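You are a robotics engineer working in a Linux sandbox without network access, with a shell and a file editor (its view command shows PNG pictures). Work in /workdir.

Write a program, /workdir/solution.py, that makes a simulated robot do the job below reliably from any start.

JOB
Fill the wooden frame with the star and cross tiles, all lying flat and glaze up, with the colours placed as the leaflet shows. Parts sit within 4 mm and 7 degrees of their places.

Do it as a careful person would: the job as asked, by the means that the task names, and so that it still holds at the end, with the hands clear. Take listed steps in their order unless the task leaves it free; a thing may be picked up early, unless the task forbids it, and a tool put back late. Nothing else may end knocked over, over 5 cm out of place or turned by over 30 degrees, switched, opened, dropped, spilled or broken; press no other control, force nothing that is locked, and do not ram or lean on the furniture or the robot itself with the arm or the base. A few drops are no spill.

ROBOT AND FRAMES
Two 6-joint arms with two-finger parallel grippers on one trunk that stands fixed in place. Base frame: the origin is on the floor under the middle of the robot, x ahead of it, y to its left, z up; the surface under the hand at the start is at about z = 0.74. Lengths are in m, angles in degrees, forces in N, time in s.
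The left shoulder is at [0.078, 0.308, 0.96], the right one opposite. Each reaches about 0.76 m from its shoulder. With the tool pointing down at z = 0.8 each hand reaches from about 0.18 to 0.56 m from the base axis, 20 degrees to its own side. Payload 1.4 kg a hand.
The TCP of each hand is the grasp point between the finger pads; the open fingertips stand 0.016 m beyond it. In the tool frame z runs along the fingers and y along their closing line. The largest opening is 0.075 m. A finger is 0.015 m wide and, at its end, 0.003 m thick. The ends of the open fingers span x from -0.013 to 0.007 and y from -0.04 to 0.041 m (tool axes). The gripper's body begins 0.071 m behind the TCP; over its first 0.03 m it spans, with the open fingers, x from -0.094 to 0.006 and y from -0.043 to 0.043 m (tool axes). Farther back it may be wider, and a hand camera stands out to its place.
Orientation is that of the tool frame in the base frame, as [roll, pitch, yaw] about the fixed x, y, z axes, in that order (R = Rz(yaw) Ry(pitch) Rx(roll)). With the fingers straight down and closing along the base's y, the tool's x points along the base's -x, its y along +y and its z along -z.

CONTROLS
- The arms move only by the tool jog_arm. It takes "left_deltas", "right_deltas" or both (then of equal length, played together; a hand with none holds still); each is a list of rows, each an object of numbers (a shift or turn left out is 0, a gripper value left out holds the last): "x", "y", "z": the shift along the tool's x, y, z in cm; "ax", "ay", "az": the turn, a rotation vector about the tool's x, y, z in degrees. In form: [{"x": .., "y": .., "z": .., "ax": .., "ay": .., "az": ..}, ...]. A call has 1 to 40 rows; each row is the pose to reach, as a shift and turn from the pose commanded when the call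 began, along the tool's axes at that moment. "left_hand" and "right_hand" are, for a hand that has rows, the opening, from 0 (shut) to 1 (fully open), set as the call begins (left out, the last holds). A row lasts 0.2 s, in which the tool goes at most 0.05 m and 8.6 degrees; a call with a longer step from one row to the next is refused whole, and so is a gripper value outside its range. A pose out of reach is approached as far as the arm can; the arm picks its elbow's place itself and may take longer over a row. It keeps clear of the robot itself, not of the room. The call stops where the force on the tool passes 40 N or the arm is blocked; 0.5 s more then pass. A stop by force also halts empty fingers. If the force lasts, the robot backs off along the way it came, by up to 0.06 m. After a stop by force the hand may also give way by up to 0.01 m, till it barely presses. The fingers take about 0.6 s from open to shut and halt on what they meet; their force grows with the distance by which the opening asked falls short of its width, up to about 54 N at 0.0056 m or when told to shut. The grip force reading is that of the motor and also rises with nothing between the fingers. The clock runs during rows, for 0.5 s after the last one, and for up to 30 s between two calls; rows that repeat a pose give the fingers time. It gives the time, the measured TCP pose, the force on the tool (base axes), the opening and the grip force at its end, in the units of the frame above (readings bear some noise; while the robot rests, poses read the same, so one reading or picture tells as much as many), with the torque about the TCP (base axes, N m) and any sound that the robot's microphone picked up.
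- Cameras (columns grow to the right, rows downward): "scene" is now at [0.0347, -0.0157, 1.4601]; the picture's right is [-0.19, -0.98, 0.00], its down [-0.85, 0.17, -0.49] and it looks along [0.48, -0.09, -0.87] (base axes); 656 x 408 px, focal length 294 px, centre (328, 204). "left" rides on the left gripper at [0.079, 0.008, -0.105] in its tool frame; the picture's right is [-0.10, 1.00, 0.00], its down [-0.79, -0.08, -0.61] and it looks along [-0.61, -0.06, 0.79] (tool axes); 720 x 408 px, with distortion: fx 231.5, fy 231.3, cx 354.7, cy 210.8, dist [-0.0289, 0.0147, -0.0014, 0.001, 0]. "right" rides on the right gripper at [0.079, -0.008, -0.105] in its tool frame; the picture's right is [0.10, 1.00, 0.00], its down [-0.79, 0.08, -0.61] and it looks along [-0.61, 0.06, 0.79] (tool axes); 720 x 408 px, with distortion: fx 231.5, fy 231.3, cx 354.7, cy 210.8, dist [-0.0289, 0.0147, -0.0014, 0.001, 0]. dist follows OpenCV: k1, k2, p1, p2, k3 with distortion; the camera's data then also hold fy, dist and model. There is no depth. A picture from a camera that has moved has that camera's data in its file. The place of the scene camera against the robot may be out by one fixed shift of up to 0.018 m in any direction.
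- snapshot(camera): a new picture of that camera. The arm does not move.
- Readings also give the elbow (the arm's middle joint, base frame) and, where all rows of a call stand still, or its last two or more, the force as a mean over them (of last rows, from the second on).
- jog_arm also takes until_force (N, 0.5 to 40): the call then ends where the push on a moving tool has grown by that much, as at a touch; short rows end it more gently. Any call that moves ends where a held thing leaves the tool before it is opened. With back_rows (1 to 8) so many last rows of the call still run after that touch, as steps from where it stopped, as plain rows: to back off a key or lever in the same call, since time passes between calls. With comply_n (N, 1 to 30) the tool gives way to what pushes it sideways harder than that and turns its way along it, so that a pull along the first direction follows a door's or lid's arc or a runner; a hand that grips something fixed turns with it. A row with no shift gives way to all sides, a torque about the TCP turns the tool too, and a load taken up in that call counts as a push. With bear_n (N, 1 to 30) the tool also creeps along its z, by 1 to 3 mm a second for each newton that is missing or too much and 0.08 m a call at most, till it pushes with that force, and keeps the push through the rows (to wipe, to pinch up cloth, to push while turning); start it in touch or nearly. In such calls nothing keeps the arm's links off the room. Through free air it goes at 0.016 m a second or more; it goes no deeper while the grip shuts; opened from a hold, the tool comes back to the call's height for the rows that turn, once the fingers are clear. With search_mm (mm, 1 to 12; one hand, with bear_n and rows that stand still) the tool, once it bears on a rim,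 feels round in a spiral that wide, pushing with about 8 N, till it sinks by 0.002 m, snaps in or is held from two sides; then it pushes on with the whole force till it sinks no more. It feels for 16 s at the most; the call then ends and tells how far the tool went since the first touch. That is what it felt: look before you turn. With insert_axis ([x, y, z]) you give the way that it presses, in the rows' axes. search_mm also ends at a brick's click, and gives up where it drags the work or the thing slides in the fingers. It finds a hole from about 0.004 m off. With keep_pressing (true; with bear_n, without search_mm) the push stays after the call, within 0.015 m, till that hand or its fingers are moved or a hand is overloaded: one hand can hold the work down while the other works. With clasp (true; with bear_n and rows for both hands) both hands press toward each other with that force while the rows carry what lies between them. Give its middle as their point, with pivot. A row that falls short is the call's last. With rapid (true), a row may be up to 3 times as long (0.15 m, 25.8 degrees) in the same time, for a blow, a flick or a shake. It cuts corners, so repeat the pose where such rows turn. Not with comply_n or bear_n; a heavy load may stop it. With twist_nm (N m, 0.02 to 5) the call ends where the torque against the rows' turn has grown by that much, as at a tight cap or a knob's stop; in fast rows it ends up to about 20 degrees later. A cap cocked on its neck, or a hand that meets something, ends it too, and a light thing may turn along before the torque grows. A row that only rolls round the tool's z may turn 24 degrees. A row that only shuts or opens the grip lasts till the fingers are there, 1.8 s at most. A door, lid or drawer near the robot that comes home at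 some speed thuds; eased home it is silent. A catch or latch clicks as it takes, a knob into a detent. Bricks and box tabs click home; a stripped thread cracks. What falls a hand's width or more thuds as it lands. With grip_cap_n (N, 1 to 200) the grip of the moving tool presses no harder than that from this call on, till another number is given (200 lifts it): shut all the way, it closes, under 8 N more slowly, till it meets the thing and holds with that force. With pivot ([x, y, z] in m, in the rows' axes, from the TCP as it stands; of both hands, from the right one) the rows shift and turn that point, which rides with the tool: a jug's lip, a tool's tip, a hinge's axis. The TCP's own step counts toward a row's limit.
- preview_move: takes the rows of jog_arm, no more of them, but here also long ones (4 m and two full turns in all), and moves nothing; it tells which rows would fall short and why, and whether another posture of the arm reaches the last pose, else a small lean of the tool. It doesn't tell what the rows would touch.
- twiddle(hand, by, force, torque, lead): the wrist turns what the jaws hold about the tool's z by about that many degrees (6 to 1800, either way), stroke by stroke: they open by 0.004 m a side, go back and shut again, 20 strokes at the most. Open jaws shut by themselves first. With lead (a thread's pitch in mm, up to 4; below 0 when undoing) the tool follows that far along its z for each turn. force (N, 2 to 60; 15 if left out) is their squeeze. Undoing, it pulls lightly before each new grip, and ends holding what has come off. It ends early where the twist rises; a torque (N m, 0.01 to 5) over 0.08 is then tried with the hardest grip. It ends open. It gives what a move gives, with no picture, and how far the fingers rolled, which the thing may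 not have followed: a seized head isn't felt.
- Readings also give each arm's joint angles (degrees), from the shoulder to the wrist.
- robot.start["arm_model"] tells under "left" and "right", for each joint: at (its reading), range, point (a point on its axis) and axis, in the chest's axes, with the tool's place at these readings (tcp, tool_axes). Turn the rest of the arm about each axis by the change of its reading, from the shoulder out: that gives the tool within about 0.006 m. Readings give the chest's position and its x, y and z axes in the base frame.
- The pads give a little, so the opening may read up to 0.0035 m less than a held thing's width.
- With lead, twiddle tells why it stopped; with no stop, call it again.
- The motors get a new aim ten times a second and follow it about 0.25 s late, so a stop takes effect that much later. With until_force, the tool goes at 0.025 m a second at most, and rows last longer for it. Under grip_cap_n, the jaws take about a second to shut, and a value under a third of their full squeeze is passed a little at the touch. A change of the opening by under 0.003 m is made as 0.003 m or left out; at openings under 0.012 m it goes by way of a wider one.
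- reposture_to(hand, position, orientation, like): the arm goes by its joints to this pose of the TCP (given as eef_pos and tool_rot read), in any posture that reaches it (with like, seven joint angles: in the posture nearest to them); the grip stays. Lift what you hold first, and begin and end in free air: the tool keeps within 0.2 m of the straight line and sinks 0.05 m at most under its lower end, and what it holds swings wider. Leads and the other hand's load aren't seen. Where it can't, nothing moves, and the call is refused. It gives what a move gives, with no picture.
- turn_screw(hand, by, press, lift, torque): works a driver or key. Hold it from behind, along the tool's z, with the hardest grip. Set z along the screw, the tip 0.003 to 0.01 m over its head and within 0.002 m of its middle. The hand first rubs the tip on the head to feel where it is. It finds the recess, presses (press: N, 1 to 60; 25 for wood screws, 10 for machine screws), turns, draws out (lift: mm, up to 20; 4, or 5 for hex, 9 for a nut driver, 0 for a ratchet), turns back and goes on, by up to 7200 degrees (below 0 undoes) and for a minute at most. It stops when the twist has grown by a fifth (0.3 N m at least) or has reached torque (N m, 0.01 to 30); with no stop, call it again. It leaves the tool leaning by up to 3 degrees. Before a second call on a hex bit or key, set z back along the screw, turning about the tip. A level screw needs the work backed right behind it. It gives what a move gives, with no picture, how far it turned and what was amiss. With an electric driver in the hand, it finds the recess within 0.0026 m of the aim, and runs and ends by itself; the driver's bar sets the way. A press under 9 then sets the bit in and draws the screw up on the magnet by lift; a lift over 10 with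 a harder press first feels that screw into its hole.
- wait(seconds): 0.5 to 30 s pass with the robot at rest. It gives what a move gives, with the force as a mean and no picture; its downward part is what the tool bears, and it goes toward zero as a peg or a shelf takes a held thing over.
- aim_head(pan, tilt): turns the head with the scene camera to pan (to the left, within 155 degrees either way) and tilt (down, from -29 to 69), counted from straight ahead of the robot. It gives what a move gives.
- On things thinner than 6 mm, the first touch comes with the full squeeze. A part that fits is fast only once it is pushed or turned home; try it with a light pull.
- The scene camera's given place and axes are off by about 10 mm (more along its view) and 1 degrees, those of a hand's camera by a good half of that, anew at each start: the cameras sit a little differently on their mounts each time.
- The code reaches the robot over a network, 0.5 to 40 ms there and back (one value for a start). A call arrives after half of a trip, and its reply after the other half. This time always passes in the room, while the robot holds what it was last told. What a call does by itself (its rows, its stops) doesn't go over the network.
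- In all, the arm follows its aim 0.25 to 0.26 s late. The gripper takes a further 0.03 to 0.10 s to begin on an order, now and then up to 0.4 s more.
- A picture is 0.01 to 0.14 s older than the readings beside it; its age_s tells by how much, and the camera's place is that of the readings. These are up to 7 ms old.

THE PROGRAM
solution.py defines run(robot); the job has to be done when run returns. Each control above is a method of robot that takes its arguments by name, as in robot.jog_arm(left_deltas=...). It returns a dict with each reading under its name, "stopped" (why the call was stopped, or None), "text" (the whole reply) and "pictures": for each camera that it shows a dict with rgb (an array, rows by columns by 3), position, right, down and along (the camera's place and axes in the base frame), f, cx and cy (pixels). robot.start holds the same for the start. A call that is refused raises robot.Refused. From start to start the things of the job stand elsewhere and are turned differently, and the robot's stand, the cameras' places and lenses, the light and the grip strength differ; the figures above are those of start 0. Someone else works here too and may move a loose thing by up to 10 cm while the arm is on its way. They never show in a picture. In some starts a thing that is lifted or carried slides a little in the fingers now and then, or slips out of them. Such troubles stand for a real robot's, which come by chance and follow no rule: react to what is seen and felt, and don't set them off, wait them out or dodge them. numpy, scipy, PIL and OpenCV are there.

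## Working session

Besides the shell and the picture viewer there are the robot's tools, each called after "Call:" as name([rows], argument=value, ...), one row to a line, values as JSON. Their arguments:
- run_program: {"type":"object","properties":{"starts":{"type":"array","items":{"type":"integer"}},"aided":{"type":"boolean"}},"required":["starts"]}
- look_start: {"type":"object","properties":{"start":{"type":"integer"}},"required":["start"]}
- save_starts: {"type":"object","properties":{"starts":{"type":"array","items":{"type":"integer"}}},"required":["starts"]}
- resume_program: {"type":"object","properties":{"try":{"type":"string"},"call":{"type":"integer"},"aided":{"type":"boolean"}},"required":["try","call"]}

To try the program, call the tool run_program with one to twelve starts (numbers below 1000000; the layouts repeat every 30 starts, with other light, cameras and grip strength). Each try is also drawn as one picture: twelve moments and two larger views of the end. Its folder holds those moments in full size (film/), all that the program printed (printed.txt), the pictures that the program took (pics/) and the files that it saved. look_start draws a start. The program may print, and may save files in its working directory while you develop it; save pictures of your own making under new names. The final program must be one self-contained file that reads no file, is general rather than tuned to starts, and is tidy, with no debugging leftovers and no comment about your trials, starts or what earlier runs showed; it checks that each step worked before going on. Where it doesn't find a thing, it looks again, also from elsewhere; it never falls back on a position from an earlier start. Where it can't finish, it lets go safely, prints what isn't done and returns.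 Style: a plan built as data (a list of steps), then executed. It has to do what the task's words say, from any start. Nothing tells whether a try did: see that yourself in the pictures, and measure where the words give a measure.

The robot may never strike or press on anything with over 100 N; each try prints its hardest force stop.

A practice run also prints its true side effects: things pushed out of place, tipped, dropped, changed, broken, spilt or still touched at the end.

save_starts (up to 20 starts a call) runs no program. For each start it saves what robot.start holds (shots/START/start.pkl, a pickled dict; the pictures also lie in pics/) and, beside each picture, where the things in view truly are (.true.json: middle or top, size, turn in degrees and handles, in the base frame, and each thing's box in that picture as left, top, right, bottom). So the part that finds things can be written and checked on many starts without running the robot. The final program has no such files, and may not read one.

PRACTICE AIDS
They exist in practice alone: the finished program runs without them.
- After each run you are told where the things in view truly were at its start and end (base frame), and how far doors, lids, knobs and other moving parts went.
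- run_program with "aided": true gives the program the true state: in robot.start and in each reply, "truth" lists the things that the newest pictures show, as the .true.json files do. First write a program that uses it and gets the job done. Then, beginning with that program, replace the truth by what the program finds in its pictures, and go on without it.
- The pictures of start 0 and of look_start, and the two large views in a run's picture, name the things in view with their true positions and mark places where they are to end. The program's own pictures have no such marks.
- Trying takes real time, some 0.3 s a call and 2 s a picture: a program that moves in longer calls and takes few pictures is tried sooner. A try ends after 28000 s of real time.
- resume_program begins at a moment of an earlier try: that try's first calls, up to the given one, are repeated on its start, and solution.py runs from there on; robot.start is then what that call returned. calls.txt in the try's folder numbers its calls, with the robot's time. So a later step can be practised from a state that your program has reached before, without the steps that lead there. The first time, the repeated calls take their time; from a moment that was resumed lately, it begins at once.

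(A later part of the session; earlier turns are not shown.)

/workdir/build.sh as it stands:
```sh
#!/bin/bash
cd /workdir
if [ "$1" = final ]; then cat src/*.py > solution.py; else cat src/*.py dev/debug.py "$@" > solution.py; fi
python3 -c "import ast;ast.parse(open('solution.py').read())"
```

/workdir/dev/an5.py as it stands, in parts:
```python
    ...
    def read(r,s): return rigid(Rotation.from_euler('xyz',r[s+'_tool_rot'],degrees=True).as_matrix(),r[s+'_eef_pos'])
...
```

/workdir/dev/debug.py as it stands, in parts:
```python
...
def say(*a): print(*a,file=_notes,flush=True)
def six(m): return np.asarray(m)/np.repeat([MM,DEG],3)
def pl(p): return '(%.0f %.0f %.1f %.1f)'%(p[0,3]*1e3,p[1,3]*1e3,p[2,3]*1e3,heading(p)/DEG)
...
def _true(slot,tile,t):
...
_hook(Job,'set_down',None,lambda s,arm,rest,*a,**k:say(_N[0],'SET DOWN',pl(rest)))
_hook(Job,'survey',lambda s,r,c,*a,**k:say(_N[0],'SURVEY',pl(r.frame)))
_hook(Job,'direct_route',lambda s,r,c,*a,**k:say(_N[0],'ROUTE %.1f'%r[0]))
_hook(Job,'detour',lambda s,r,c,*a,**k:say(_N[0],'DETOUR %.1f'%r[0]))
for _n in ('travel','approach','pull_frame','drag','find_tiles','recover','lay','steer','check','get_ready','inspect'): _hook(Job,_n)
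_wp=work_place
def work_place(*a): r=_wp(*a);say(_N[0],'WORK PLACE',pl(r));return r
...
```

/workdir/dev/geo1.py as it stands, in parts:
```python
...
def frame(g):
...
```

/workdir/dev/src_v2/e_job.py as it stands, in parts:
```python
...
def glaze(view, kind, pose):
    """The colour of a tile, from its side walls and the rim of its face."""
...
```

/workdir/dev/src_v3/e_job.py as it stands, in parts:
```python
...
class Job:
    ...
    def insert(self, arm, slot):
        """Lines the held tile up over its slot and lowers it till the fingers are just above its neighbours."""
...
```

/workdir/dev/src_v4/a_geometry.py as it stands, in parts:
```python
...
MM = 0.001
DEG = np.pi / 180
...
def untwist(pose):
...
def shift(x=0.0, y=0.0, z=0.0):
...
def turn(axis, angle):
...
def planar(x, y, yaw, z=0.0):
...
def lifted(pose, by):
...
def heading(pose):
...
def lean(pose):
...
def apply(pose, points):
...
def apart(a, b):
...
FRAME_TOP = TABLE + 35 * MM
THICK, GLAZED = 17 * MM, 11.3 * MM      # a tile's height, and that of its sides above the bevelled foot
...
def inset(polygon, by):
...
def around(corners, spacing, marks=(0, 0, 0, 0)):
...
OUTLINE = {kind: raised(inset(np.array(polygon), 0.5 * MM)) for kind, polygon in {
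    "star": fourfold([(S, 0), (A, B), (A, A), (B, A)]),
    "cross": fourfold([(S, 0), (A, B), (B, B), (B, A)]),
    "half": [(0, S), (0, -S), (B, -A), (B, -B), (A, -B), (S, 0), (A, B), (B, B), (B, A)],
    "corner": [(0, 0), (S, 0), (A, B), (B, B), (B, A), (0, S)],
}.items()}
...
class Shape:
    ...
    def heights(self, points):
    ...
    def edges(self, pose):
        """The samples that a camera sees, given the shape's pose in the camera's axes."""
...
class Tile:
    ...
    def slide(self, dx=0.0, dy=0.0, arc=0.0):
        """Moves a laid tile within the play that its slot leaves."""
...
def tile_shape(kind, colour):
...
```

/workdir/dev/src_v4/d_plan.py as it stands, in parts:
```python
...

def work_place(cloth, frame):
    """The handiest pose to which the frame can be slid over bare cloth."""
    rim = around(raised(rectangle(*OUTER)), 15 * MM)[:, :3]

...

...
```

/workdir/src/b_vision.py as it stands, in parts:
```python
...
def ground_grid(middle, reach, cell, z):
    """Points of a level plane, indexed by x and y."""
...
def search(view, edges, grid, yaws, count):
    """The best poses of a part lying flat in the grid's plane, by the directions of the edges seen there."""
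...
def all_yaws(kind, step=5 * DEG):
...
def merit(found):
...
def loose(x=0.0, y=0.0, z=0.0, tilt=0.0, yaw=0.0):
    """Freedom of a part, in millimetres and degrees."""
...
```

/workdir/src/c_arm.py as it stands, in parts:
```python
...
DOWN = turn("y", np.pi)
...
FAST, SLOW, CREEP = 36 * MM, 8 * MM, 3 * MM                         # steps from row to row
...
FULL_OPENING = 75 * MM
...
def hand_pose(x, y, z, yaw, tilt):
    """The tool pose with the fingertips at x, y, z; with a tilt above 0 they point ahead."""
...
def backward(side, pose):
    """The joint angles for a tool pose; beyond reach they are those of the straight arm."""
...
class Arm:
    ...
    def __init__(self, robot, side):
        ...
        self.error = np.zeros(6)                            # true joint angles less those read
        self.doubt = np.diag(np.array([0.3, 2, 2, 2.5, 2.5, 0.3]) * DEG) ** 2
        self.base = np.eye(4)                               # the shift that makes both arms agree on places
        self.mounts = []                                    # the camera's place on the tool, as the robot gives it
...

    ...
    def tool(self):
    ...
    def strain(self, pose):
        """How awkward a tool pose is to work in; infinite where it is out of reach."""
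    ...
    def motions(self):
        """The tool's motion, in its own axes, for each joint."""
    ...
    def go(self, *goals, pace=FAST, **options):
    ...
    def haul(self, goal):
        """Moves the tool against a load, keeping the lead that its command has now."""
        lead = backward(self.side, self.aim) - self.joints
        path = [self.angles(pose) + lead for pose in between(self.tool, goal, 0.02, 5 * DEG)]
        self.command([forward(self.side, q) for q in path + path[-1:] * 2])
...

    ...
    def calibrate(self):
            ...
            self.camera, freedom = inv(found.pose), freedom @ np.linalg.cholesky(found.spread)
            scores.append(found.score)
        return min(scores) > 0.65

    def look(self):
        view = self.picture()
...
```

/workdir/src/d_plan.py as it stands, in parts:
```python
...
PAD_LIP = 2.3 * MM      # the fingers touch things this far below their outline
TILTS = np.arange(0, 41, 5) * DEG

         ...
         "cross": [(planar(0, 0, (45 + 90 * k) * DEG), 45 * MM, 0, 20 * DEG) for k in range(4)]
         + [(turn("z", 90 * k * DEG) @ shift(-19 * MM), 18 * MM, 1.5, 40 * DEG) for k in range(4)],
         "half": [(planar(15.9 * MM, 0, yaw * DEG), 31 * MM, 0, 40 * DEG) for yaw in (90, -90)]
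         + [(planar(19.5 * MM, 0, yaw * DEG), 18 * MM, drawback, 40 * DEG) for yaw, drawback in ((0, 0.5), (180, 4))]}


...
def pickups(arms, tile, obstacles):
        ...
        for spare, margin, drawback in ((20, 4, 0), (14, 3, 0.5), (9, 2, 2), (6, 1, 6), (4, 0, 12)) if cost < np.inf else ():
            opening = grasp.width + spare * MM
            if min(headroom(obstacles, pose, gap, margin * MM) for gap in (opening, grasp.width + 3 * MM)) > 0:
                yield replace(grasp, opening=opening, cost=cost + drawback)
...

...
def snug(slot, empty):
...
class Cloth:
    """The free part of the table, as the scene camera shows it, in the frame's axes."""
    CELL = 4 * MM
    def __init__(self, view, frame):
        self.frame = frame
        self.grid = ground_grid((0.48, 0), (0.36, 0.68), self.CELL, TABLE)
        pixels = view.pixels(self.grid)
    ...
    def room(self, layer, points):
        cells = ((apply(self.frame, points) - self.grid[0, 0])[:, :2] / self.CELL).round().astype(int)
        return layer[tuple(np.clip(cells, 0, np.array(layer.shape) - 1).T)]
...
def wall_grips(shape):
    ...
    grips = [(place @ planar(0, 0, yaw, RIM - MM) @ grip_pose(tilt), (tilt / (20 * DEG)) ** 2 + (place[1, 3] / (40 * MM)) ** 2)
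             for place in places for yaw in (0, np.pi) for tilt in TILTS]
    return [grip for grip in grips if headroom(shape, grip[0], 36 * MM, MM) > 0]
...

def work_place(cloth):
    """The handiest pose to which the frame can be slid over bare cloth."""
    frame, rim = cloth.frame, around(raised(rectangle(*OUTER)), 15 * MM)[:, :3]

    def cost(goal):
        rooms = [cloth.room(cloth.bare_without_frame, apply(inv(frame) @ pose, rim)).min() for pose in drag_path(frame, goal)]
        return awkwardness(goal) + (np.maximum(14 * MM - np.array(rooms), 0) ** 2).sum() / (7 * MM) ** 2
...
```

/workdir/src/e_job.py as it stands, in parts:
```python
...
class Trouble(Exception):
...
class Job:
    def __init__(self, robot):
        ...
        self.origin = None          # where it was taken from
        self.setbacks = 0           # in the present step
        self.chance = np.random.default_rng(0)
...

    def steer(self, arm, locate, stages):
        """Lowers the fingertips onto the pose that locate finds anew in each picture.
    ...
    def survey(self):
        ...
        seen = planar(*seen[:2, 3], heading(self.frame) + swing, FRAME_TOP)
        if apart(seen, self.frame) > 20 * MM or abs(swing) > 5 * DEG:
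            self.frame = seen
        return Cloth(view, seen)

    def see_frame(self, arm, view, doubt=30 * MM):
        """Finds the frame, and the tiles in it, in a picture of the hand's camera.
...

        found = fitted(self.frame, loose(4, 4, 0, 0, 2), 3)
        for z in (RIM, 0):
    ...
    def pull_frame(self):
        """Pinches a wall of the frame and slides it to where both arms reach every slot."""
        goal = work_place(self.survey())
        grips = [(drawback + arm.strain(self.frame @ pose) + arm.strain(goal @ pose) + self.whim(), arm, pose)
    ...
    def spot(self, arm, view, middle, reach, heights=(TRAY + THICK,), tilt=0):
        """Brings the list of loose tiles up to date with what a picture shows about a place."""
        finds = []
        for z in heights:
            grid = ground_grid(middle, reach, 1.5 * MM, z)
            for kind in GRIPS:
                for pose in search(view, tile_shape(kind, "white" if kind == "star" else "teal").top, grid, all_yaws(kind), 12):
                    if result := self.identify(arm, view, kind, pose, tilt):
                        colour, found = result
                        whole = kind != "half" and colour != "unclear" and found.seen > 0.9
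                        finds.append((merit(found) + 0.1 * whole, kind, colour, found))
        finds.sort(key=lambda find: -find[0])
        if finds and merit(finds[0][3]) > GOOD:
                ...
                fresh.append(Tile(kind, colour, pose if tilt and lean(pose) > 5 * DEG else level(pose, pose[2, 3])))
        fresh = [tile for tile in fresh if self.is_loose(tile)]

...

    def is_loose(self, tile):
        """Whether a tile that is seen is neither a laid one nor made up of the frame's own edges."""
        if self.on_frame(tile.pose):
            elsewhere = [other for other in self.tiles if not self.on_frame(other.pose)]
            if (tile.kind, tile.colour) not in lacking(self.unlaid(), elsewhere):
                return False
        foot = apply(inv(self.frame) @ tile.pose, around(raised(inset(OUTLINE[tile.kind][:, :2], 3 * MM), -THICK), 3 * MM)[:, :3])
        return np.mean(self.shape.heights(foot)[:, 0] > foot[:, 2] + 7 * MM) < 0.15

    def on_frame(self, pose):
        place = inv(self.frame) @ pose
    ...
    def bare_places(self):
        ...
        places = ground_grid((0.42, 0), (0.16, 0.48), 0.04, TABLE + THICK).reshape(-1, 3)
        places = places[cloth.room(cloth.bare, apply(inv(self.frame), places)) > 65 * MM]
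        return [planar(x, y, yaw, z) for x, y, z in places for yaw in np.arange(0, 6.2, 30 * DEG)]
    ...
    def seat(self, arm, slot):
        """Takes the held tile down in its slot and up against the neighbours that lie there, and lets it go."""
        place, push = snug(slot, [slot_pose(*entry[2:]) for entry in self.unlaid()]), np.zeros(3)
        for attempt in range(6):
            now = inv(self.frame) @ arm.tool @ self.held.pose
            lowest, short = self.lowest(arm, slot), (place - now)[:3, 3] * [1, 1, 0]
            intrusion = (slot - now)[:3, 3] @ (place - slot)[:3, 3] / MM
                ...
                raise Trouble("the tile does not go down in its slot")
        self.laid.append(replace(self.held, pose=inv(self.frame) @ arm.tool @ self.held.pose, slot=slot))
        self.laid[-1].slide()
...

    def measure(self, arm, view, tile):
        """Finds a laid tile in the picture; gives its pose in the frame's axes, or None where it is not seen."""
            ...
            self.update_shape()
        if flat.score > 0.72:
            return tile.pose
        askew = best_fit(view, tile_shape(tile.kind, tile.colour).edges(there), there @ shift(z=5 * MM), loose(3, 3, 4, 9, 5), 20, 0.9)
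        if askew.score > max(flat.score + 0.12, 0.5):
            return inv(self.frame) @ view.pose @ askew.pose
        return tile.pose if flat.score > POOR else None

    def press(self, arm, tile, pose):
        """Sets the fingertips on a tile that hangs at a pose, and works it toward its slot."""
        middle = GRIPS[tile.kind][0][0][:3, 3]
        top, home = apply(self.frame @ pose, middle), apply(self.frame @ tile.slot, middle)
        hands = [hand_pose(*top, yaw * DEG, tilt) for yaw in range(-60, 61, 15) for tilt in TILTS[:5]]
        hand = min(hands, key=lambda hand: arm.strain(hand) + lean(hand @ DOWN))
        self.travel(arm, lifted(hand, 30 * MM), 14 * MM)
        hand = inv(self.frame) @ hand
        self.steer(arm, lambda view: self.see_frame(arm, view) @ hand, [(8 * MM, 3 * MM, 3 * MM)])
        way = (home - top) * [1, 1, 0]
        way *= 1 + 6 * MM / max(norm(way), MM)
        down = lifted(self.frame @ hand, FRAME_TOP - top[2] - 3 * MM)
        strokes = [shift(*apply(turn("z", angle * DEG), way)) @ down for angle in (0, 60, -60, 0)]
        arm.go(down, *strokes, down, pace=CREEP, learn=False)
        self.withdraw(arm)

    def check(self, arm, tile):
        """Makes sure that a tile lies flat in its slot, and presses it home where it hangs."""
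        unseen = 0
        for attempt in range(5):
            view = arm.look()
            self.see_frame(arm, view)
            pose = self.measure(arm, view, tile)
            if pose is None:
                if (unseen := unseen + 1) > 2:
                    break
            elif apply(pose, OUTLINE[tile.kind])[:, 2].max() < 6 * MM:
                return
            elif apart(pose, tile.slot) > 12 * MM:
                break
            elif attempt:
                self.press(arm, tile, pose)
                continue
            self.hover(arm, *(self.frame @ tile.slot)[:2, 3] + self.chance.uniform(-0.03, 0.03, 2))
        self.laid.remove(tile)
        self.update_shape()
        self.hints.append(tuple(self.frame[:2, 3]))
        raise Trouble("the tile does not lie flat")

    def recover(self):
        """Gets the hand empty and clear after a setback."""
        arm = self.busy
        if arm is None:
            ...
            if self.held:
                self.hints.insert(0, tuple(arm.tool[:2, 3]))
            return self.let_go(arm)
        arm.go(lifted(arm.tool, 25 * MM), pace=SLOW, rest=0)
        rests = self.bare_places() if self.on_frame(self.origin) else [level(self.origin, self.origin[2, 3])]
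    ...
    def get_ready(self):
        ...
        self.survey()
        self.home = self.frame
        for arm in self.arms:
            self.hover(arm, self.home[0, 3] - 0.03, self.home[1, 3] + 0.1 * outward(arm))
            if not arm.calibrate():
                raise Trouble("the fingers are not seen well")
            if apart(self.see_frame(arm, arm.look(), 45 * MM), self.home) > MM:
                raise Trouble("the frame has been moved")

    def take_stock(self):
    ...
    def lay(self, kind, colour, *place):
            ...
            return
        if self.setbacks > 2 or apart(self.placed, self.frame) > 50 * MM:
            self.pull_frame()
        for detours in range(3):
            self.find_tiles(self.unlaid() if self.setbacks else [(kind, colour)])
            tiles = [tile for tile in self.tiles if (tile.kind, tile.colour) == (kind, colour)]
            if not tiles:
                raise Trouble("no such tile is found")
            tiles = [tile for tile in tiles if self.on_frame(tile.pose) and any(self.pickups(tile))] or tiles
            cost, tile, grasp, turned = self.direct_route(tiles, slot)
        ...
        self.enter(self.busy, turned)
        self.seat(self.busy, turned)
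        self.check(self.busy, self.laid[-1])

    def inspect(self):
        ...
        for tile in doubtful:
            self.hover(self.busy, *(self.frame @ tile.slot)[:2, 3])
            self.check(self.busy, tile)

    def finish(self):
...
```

View /workdir/dev/a.png

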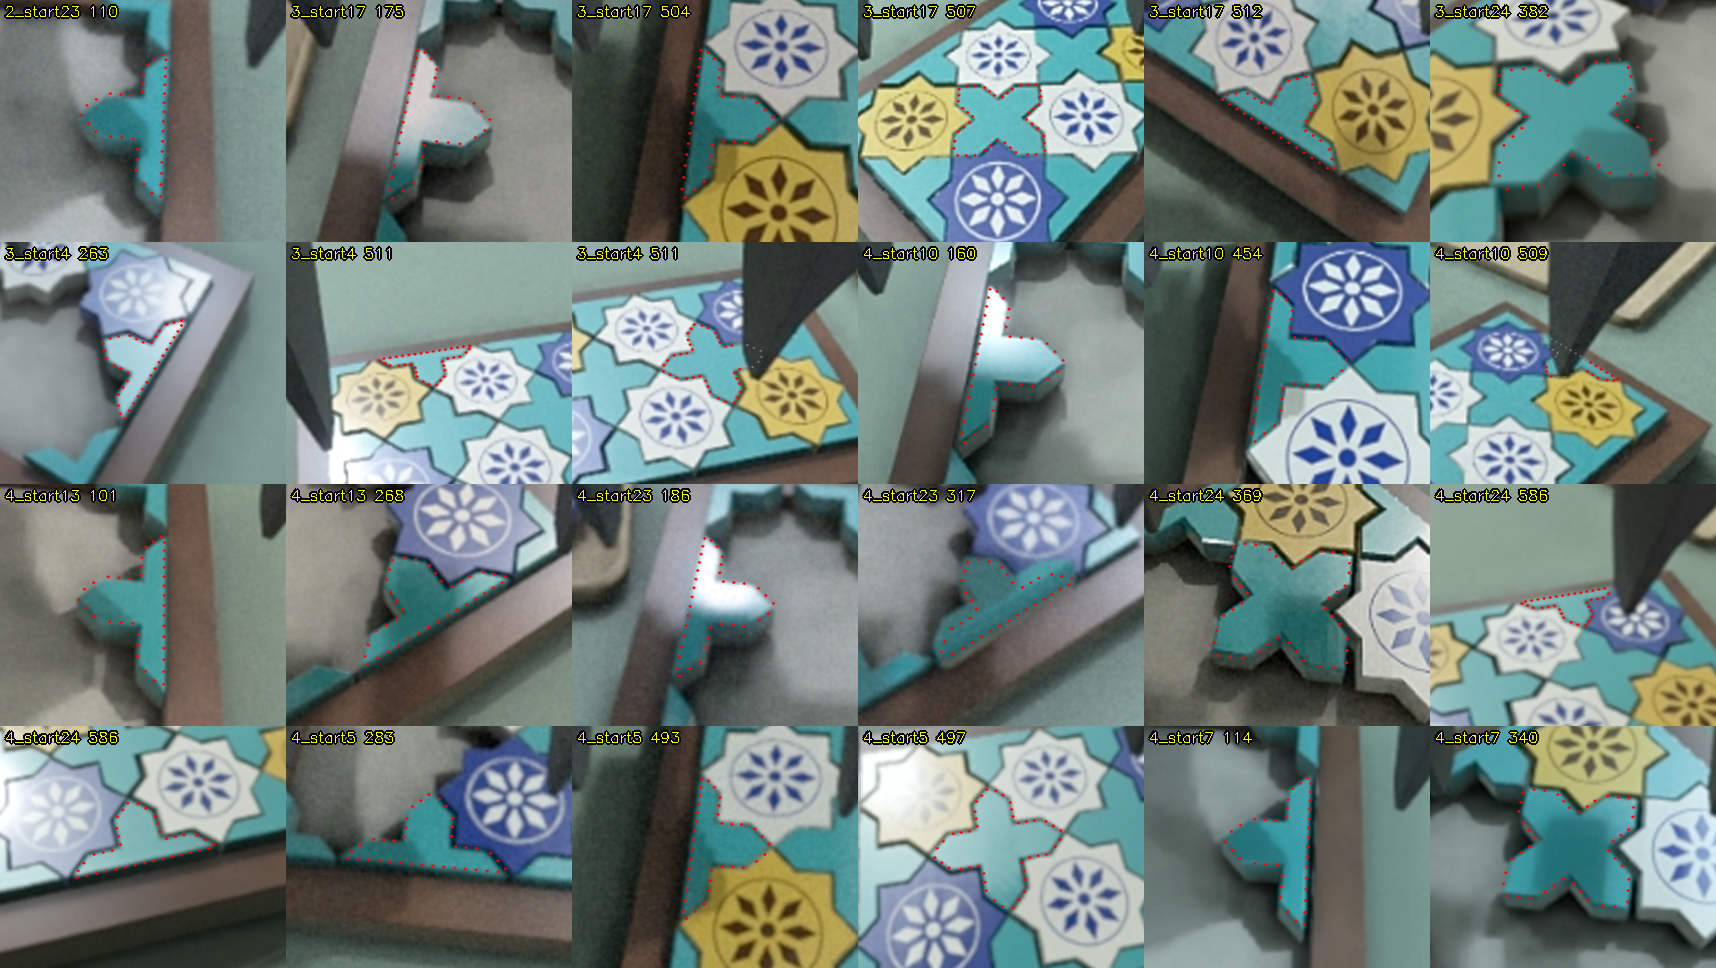

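```bash
cd /workdir; cp -r src dev/src_v5; python3 - <<'E'
import re
def sub(f,a,b,n=1):
    s=open(f).read();assert s.count(a)>=1,(f,a);open(f,'w').write(s.replace(a,b) if n==0 else s.replace(a,b,n))
c='src/c_arm.py'
sub(c,"        self.doubt = np.diag(np.array([0.3, 2, 2, 2.5, 2.5, 0.3]) * DEG) ** 2\n","        self.doubt = np.zeros((6, 6))                       # the covariance of that\n")
sub(c,'''        """Moves the tool against a load, keeping the lead that its command has now."""
        lead = backward(self.side, self.aim) - self.joints
''','''        """Moves the tool against a load, keeping half the lead that its command has now."""
        lead = (backward(self.side, self.aim) - self.joints) / 2
''')
sub(c,'''            scores.append(found.score)
''','''            scores.append(found.score)
        spread = np.linalg.solve(self.motions(), loose(5, 5, 5, 3, 3))
        self.doubt = spread @ spread.T
''')
d='src/d_plan.py'
sub(d,"TILTS = np.arange(0, 41, 5) * DEG","TILTS = np.arange(0, 46, 5) * DEG")
sub(d,"18 * MM, 1.5, 40 * DEG) for k in range(4)]","18 * MM, 1.5, 45 * DEG) for k in range(4)]")
sub(d,'''for yaw, drawback in ((0, 0.5), (180, 4))]}''','''for yaw, drawback in ((0, 0.5), (180, 4))]
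         + [(planar(MM, 0, yaw * DEG), 61 * MM, 4, 20 * DEG) for yaw in (0, 180)]}''')
sub(d,"            opening = grasp.width + spare * MM\n","            opening = min(grasp.width + spare * MM, FULL_OPENING)\n")
sub(d,"for place in places for yaw in (0, np.pi) for tilt in TILTS]","for place in places for yaw in (0, np.pi) for tilt in TILTS[:-1]]")
sub(d,'''"""The free part of the table, as the scene camera shows it, in the frame's axes."""''','''"""The free part of the table, as the scene camera shows it."""''')
sub(d,"        self.frame = frame\n        self.grid","        self.grid")
sub(d,"((apply(self.frame, points) - self.grid[0, 0])[:, :2]","((points - self.grid[0, 0])[:, :2]")
sub(d,"def work_place(cloth):","def work_place(cloth, frame):")
sub(d,"    frame, rim = cloth.frame, around(","    rim = around(")
sub(d,"apply(inv(frame) @ pose, rim)","apply(pose, rim)")
e='src/e_job.py'
sub(e,'''        if apart(seen, self.frame) > 20 * MM or abs(swing) > 5 * DEG:
            self.frame = seen
        return Cloth(view, seen)
''','''        if apart(seen, self.frame) > 50 * MM or abs(swing) > 8 * DEG:
            self.frame = seen
        view.pose = self.frame @ inv(seen) @ view.pose
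        return Cloth(view, self.frame)
''')
sub(e,"def see_frame(self, arm, view, doubt=30 * MM):","def see_frame(self, arm, view, doubt=30 * MM, freedom=loose(4, 4, 0, 0, 2)):")
sub(e,"found = fitted(self.frame, loose(4, 4, 0, 0, 2), 3)","found = fitted(self.frame, freedom, 3)")
sub(e,"work_place(self.survey())","work_place(self.survey(), self.frame)")
sub(e,"cloth.room(cloth.bare, apply(inv(self.frame), places))","cloth.room(cloth.bare, places)")
sub(e,'''        self.home = self.frame
        for arm in self.arms:
            self.hover(arm, self.home[0, 3] - 0.03, self.home[1, 3] + 0.1 * outward(arm))
            if not arm.calibrate():
                raise Trouble("the fingers are not seen well")
            if apart(self.see_frame(arm, arm.look(), 45 * MM), self.home) > MM:
                raise Trouble("the frame has been moved")
''','''        self.home = self.frame
        for arm, doubt in zip(self.arms, (0, 30 * MM)):
            self.hover(arm, self.frame[0, 3] - 0.03, self.frame[1, 3] + 0.1 * outward(arm))
            if not arm.calibrate():
                raise Trouble("the fingers are not seen well")
            self.see_frame(arm, arm.look(), doubt, loose(20, 20, 0, 0, 1))
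''')
sub(e,'''    def steer(self''','''    def peek(self, arm, point):
        """Takes the open hand to where its camera has a close and slanting view of a point, from a new side."""
        poses = [planar(*point[:2], yaw * DEG, point[2]) @ hand_pose(-0.03, 0, 0.035, 0, tilt * DEG)
                 for yaw in range(-90, 91, 15) for tilt in (0, 10)]
        costs = [arm.strain(pose) + lean(pose @ DOWN) * -3 + self.chance.uniform()
                 - 2 * min(abs(heading(inv(arm.tool) @ pose)), 1) for pose in poses]
        if min(costs) == np.inf:
            raise Trouble("the place cannot be looked at")
        self.travel(arm, poses[np.argmin(costs)], FULL_OPENING)

    def steer(self''')
sub(e,'''        fresh = [tile for tile in fresh if self.is_loose(tile)]''','''        fresh = [tile for tile in fresh if self.is_loose(tile, view.pose[:3, 3])]''')
sub(e,'''    def is_loose(self, tile):
        """Whether a tile that is seen is neither a laid one nor made up of the frame's own edges."""
        if self.on_frame(tile.pose):
            elsewhere = [other for other in self.tiles if not self.on_frame(other.pose)]
            if (tile.kind, tile.colour) not in lacking(self.unlaid(), elsewhere):
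                return False
''','''    def is_loose(self, tile, eye):
        """Whether a tile that is seen from a point is neither a laid one nor made up of the frame's own edges."""
        if self.on_frame(tile.pose):
            sight = tile.pose[:3, 3] - eye
            behind = inv(self.frame) @ shift(*eye + sight * (FRAME_TOP - eye[2]) / sight[2])
            mistaken = any(other.colour == tile.colour and apart(other.pose, behind) < 10 * MM for other in self.laid)
            if mistaken or (tile.kind, tile.colour) not in self.astray():
                return False
''')
sub(e,'''    def on_frame(self, pose):''','''    def astray(self):
        """The tiles that are neither laid nor known to lie clear of the frame."""
        return lacking(self.unlaid(), [tile for tile in self.tiles if not self.on_frame(tile.pose)])

    def on_frame(self, pose):''')
sub(e,'''        place, push = snug(slot, [slot_pose(*entry[2:]) for entry in self.unlaid()]), np.zeros(3)
''','''        place, push = snug(slot, [slot_pose(*entry[2:]) for entry in self.unlaid()]), np.zeros(3)
        if self.held.kind == "half" and self.lowest(arm, slot) > 5 * MM:
            place = slot @ shift(1.1 * MM)      # its foot stays above the wall, and must not land on that
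''')
s=open(e).read()
a=s.index("        self.laid.append(replace(self.held");b=s.index("    def measure(")
s=s[:a]+'''        tile = replace(self.held, pose=inv(self.frame) @ arm.tool @ self.held.pose, slot=slot)
        tile.slide()
        self.let_go(arm)
        return tile

'''+s[b:]
a=s.index("        middle = GRIPS[tile.kind][0][0][:3, 3]");b=s.index("    def recover(")
s=s[:a]+'''        middle = GRIPS[tile.kind][0][0][:3, 3]
        top, foot = apply(self.frame @ pose, middle - [(0, 0, 0), (0, 0, 2.5 * THICK)])
        hands = [hand_pose(*top, yaw * DEG, tilt) for yaw in range(-60, 61, 15) for tilt in TILTS[:5]]
        hand = min(hands, key=lambda hand: arm.strain(hand) + lean(hand @ DOWN))
        self.travel(arm, lifted(hand, 30 * MM), 8 * MM)
        way = (apply(self.frame @ tile.slot, middle) - foot) * [1, 1, 0]
        way *= 9 * MM / max(norm(way), MM)
        hand = inv(self.frame) @ hand
        self.steer(arm, lambda view: self.see_frame(arm, view) @ hand, [(8 * MM, 3 * MM, 3 * MM)])
        down = lifted(self.frame @ hand, FRAME_TOP - top[2] - 3 * MM)
        strokes = [shift(*apply(turn("z", angle * DEG), way)) @ down for angle in (0, 60, -60, 0)]
        arm.go(down, *strokes, down, pace=CREEP, learn=False)
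        self.withdraw(arm)

    def check(self, arm, tile):
        """Whether a tile lies flat in its slot, after pressing it home if it hangs; only then does it count as laid."""
        self.tiles = [other for other in self.tiles if apart(other.pose, self.frame @ tile.slot) > 15 * MM]
        self.laid = [other for other in self.laid if other is not tile] + [tile]
        self.update_shape()
        pose, flat, sightings = None, False, 0
        try:
            for attempt in range(6):
                view = arm.look()
                self.see_frame(arm, view)
                pose = self.measure(arm, view, tile)
                if flat := pose is not None and apply(pose, OUTLINE[tile.kind])[:, 2].max() < 6 * MM:
                    return True
                sightings += pose is not None
                if attempt - sightings > 1 or sightings > 3:
                    break
                if sightings == 2 and pose is not None:
                    self.press(arm, tile, pose)
                self.peek(arm, apply(self.frame @ tile.slot, GRIPS[tile.kind][0][0][:3, 3]))
        finally:
            if not flat:
                self.laid.remove(tile)
                self.update_shape()
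        if pose is not None:
            self.tiles.append(Tile(tile.kind, tile.colour, self.frame @ pose))
        return False

'''+s[b:]
s=s.replace('''        if self.setbacks > 2 or apart(self.placed, self.frame) > 50 * MM:
            self.pull_frame()
''','''        if self.setbacks > 2 or apart(self.placed, self.frame) > 50 * MM:
            self.pull_frame()
        if (kind, colour) in self.astray() and self.setbacks > 1 or self.lost:
            arm, self.lost = self.busy or self.nearer_arm(place[1]), False
            self.peek(arm, (self.frame @ slot)[:3, 3])
            if self.check(arm, Tile(kind, colour, slot, slot)):
                return
''')
s=s.replace('''        self.seat(self.busy, turned)
        self.check(self.busy, self.laid[-1])
''','''        if not self.check(self.busy, self.seat(self.busy, turned)):
            self.hints.append(tuple(self.frame[:2, 3]))
            raise Trouble("the tile does not lie flat")
''')
s=s.replace('''            self.hover(self.busy, *(self.frame @ tile.slot)[:2, 3])
            self.check(self.busy, tile)
''','''            self.peek(self.busy, (self.frame @ tile.slot)[:3, 3])
            if not self.check(self.busy, tile):
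                raise Trouble("a tile does not lie flat")
''')
s=s.replace('''                self.hints.insert(0, tuple(arm.tool[:2, 3]))
''','''                self.hints.insert(0, tuple(arm.tool[:2, 3]))
                self.lost = self.on_frame(arm.tool)
''')
s=s.replace('''        self.setbacks = 0           # in''','''        self.lost = False           # whether a tile has just fallen over the frame
        self.setbacks = 0           # in''')
s=s.replace('''        if askew.score > max(flat.score + 0.12, 0.5):
            return inv(self.frame) @ view.pose @ askew.pose
        return tile.pose if flat.score > POOR else None
''','''        if askew.score > max(flat.score + 0.12, 0.5) and glaze(view, tile.kind, askew.pose):
            return inv(self.frame) @ view.pose @ askew.pose
        return tile.pose if flat.score > POOR and glaze(view, tile.kind, there) else None
''')
s=s.replace('''        if flat.score > 0.72:
            return tile.pose''','''        if flat.score > 0.72 and glaze(view, tile.kind, there):
            return tile.pose''')
open(e,'w').write(s)
sub('dev/debug.py',"say(_N[0],'SURVEY',pl(r.frame))","say(_N[0],'SURVEY',pl(s.frame))")
sub('dev/debug.py',"'check','get_ready'","'check','peek','get_ready'")
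E
cat > dev/x6.py <<'E'

# ---- fault injection: tiles are let go beside their slots
ATTEMPTS=6
_inj=np.random.default_rng();_hit=set()
_enter,_seat,_check=Job.enter,Job.seat,Job.check
def enter(s,arm,slot):
    key=tuple(slot[:2,3].round(3));s.injected=key not in _hit and _inj.uniform()<(.25 if len(s.laid)<3 else .6)
    _hit.add(key)
    if not s.injected: return _enter(s,arm,slot)
    _last['slot']=slot
    for k in range(200):
        a=_inj.uniform(0,6.3);r=_inj.uniform(3.5,5.5)*MM;place=slot@planar(r*np.cos(a),r*np.sin(a),_inj.normal()*3*DEG)
        if (s.shape.heights(apply(place,inset(OUTLINE[s.held.kind][:,:2],2*MM)@np.eye(2,3)))[:,0]>-9*MM).any(): break
    say(_N[0],'INJECT',s.held.kind,pl(slot),six(untwist(inv(slot)@place)))
    s.travel(arm,s.carry(arm,place,THICK+25*MM));s.place_held(arm,place)
    arm.go(s.carry(arm,place,THICK+5*MM),pace=SLOW);s.place_held(arm,place);s.ease(arm,place,THICK+1*MM);s.place_held(arm,place)
def seat(s,arm,slot):
    if not s.injected: return _seat(s,arm,slot)
    tile=replace(s.held,pose=slot,slot=slot);s.let_go(arm);return tile
def check(s,arm,tile):
    if tile not in s.laid and (tile.kind!='star' or getattr(s,'injected',0)):
        s.laid.append(tile);s.update_shape()
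        try:
            for k in range(2):
                view=arm.look();s.see_frame(arm,view);s.measure(arm,view,tile);s.peek(arm,apply(s.frame@tile.slot,GRIPS[tile.kind][0][0][:3,3]))
        finally: s.laid.remove(tile)
    s.injected=False
    r=_check(s,arm,tile);say(_N[0],'CHECK',r,_true(tile.slot,tile,'T'));return r
Job.enter,Job.seat,Job.check=enter,seat,check
E
./build.sh dev/x6.py; sed -n '/    def lay(/,/def inspect/p' src/e_job.py
```

```text
    def lay(self, kind, colour, *place):
        slot = slot_pose(*place)
        if (kind, colour, *place) not in self.unlaid():
            return
        if self.setbacks > 2 or apart(self.placed, self.frame) > 50 * MM:
            self.pull_frame()
        if (kind, colour) in self.astray() and self.setbacks > 1 or self.lost:
            arm, self.lost = self.busy or self.nearer_arm(place[1]), False
            self.peek(arm, (self.frame @ slot)[:3, 3])
            if self.check(arm, Tile(kind, colour, slot, slot)):
                return
        for detours in range(3):
            self.find_tiles(self.unlaid() if self.setbacks else [(kind, colour)])
            tiles = [tile for tile in self.tiles if (tile.kind, tile.colour) == (kind, colour)]
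            if not tiles:
                raise Trouble("no such tile is found")
            tiles = [tile for tile in tiles if self.on_frame(tile.pose) and any(self.pickups(tile))] or tiles
            cost, tile, grasp, turned = self.direct_route(tiles, slot)
            if cost > DETOUR + 4 + 1.5 * self.setbacks + 3 * detours and (detour := self.detour(tiles, slot))[0] < cost:
                self.pick(*detour[1:3])
                self.set_down(self.busy, detour[3])
            elif cost < np.inf:
                break
        else:
            raise Trouble("the tile cannot be taken to its slot")
        self.pick(tile, grasp)
        self.enter(self.busy, turned)
        if not self.check(self.busy, self.seat(self.busy, turned)):
            self.hints.append(tuple(self.frame[:2, 3]))
            raise Trouble("the tile does not lie flat")

    def inspect(self):
```

```bash
cd /workdir; python3 - <<'E'
def sub(f,a,b):
    s=open(f).read();assert s.count(a)==1,(f,a);open(f,'w').write(s.replace(a,b))
e='src/e_job.py'
sub(e,'''        finds = []
        for z in heights:
            grid = ground_grid(middle, reach, 1.5 * MM, z)
            for kind in GRIPS:
                for pose in search(view, tile_shape(kind, "white" if kind == "star" else "teal").top, grid, all_yaws(kind), 12):
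                    if result := self.identify(arm, view, kind, pose, tilt):
                        colour, found = result
                        whole = kind != "half" and colour != "unclear" and found.seen > 0.9
                        finds.append((merit(found) + 0.1 * whole, kind, colour, found))
''','''        guesses, finds = [(tile.kind, tile.pose) for tile in self.tiles if tilt and apart(tile.pose, shift(*middle)) < reach], []
        for z in heights:
            grid = ground_grid(middle, reach, 1.5 * MM, z)
            for kind in GRIPS:
                edges = tile_shape(kind, "white" if kind == "star" else "teal").top
                guesses += [(kind, pose) for pose in search(view, edges, grid, all_yaws(kind), 12)]
        for kind, pose in guesses:
            if result := self.identify(arm, view, kind, pose, tilt):
                colour, found = result
                whole = kind != "half" and colour != "unclear" and found.seen > 0.9
                finds.append((merit(found) + 0.1 * whole, kind, colour, found))
''')
sub(e,"self.busy or self.nearer_arm(place[1]), False","self.busy or self.nearer_arm((self.frame @ slot)[1, 3]), False")
E
./build.sh dev/x6.py
```

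```text
(no output)
```

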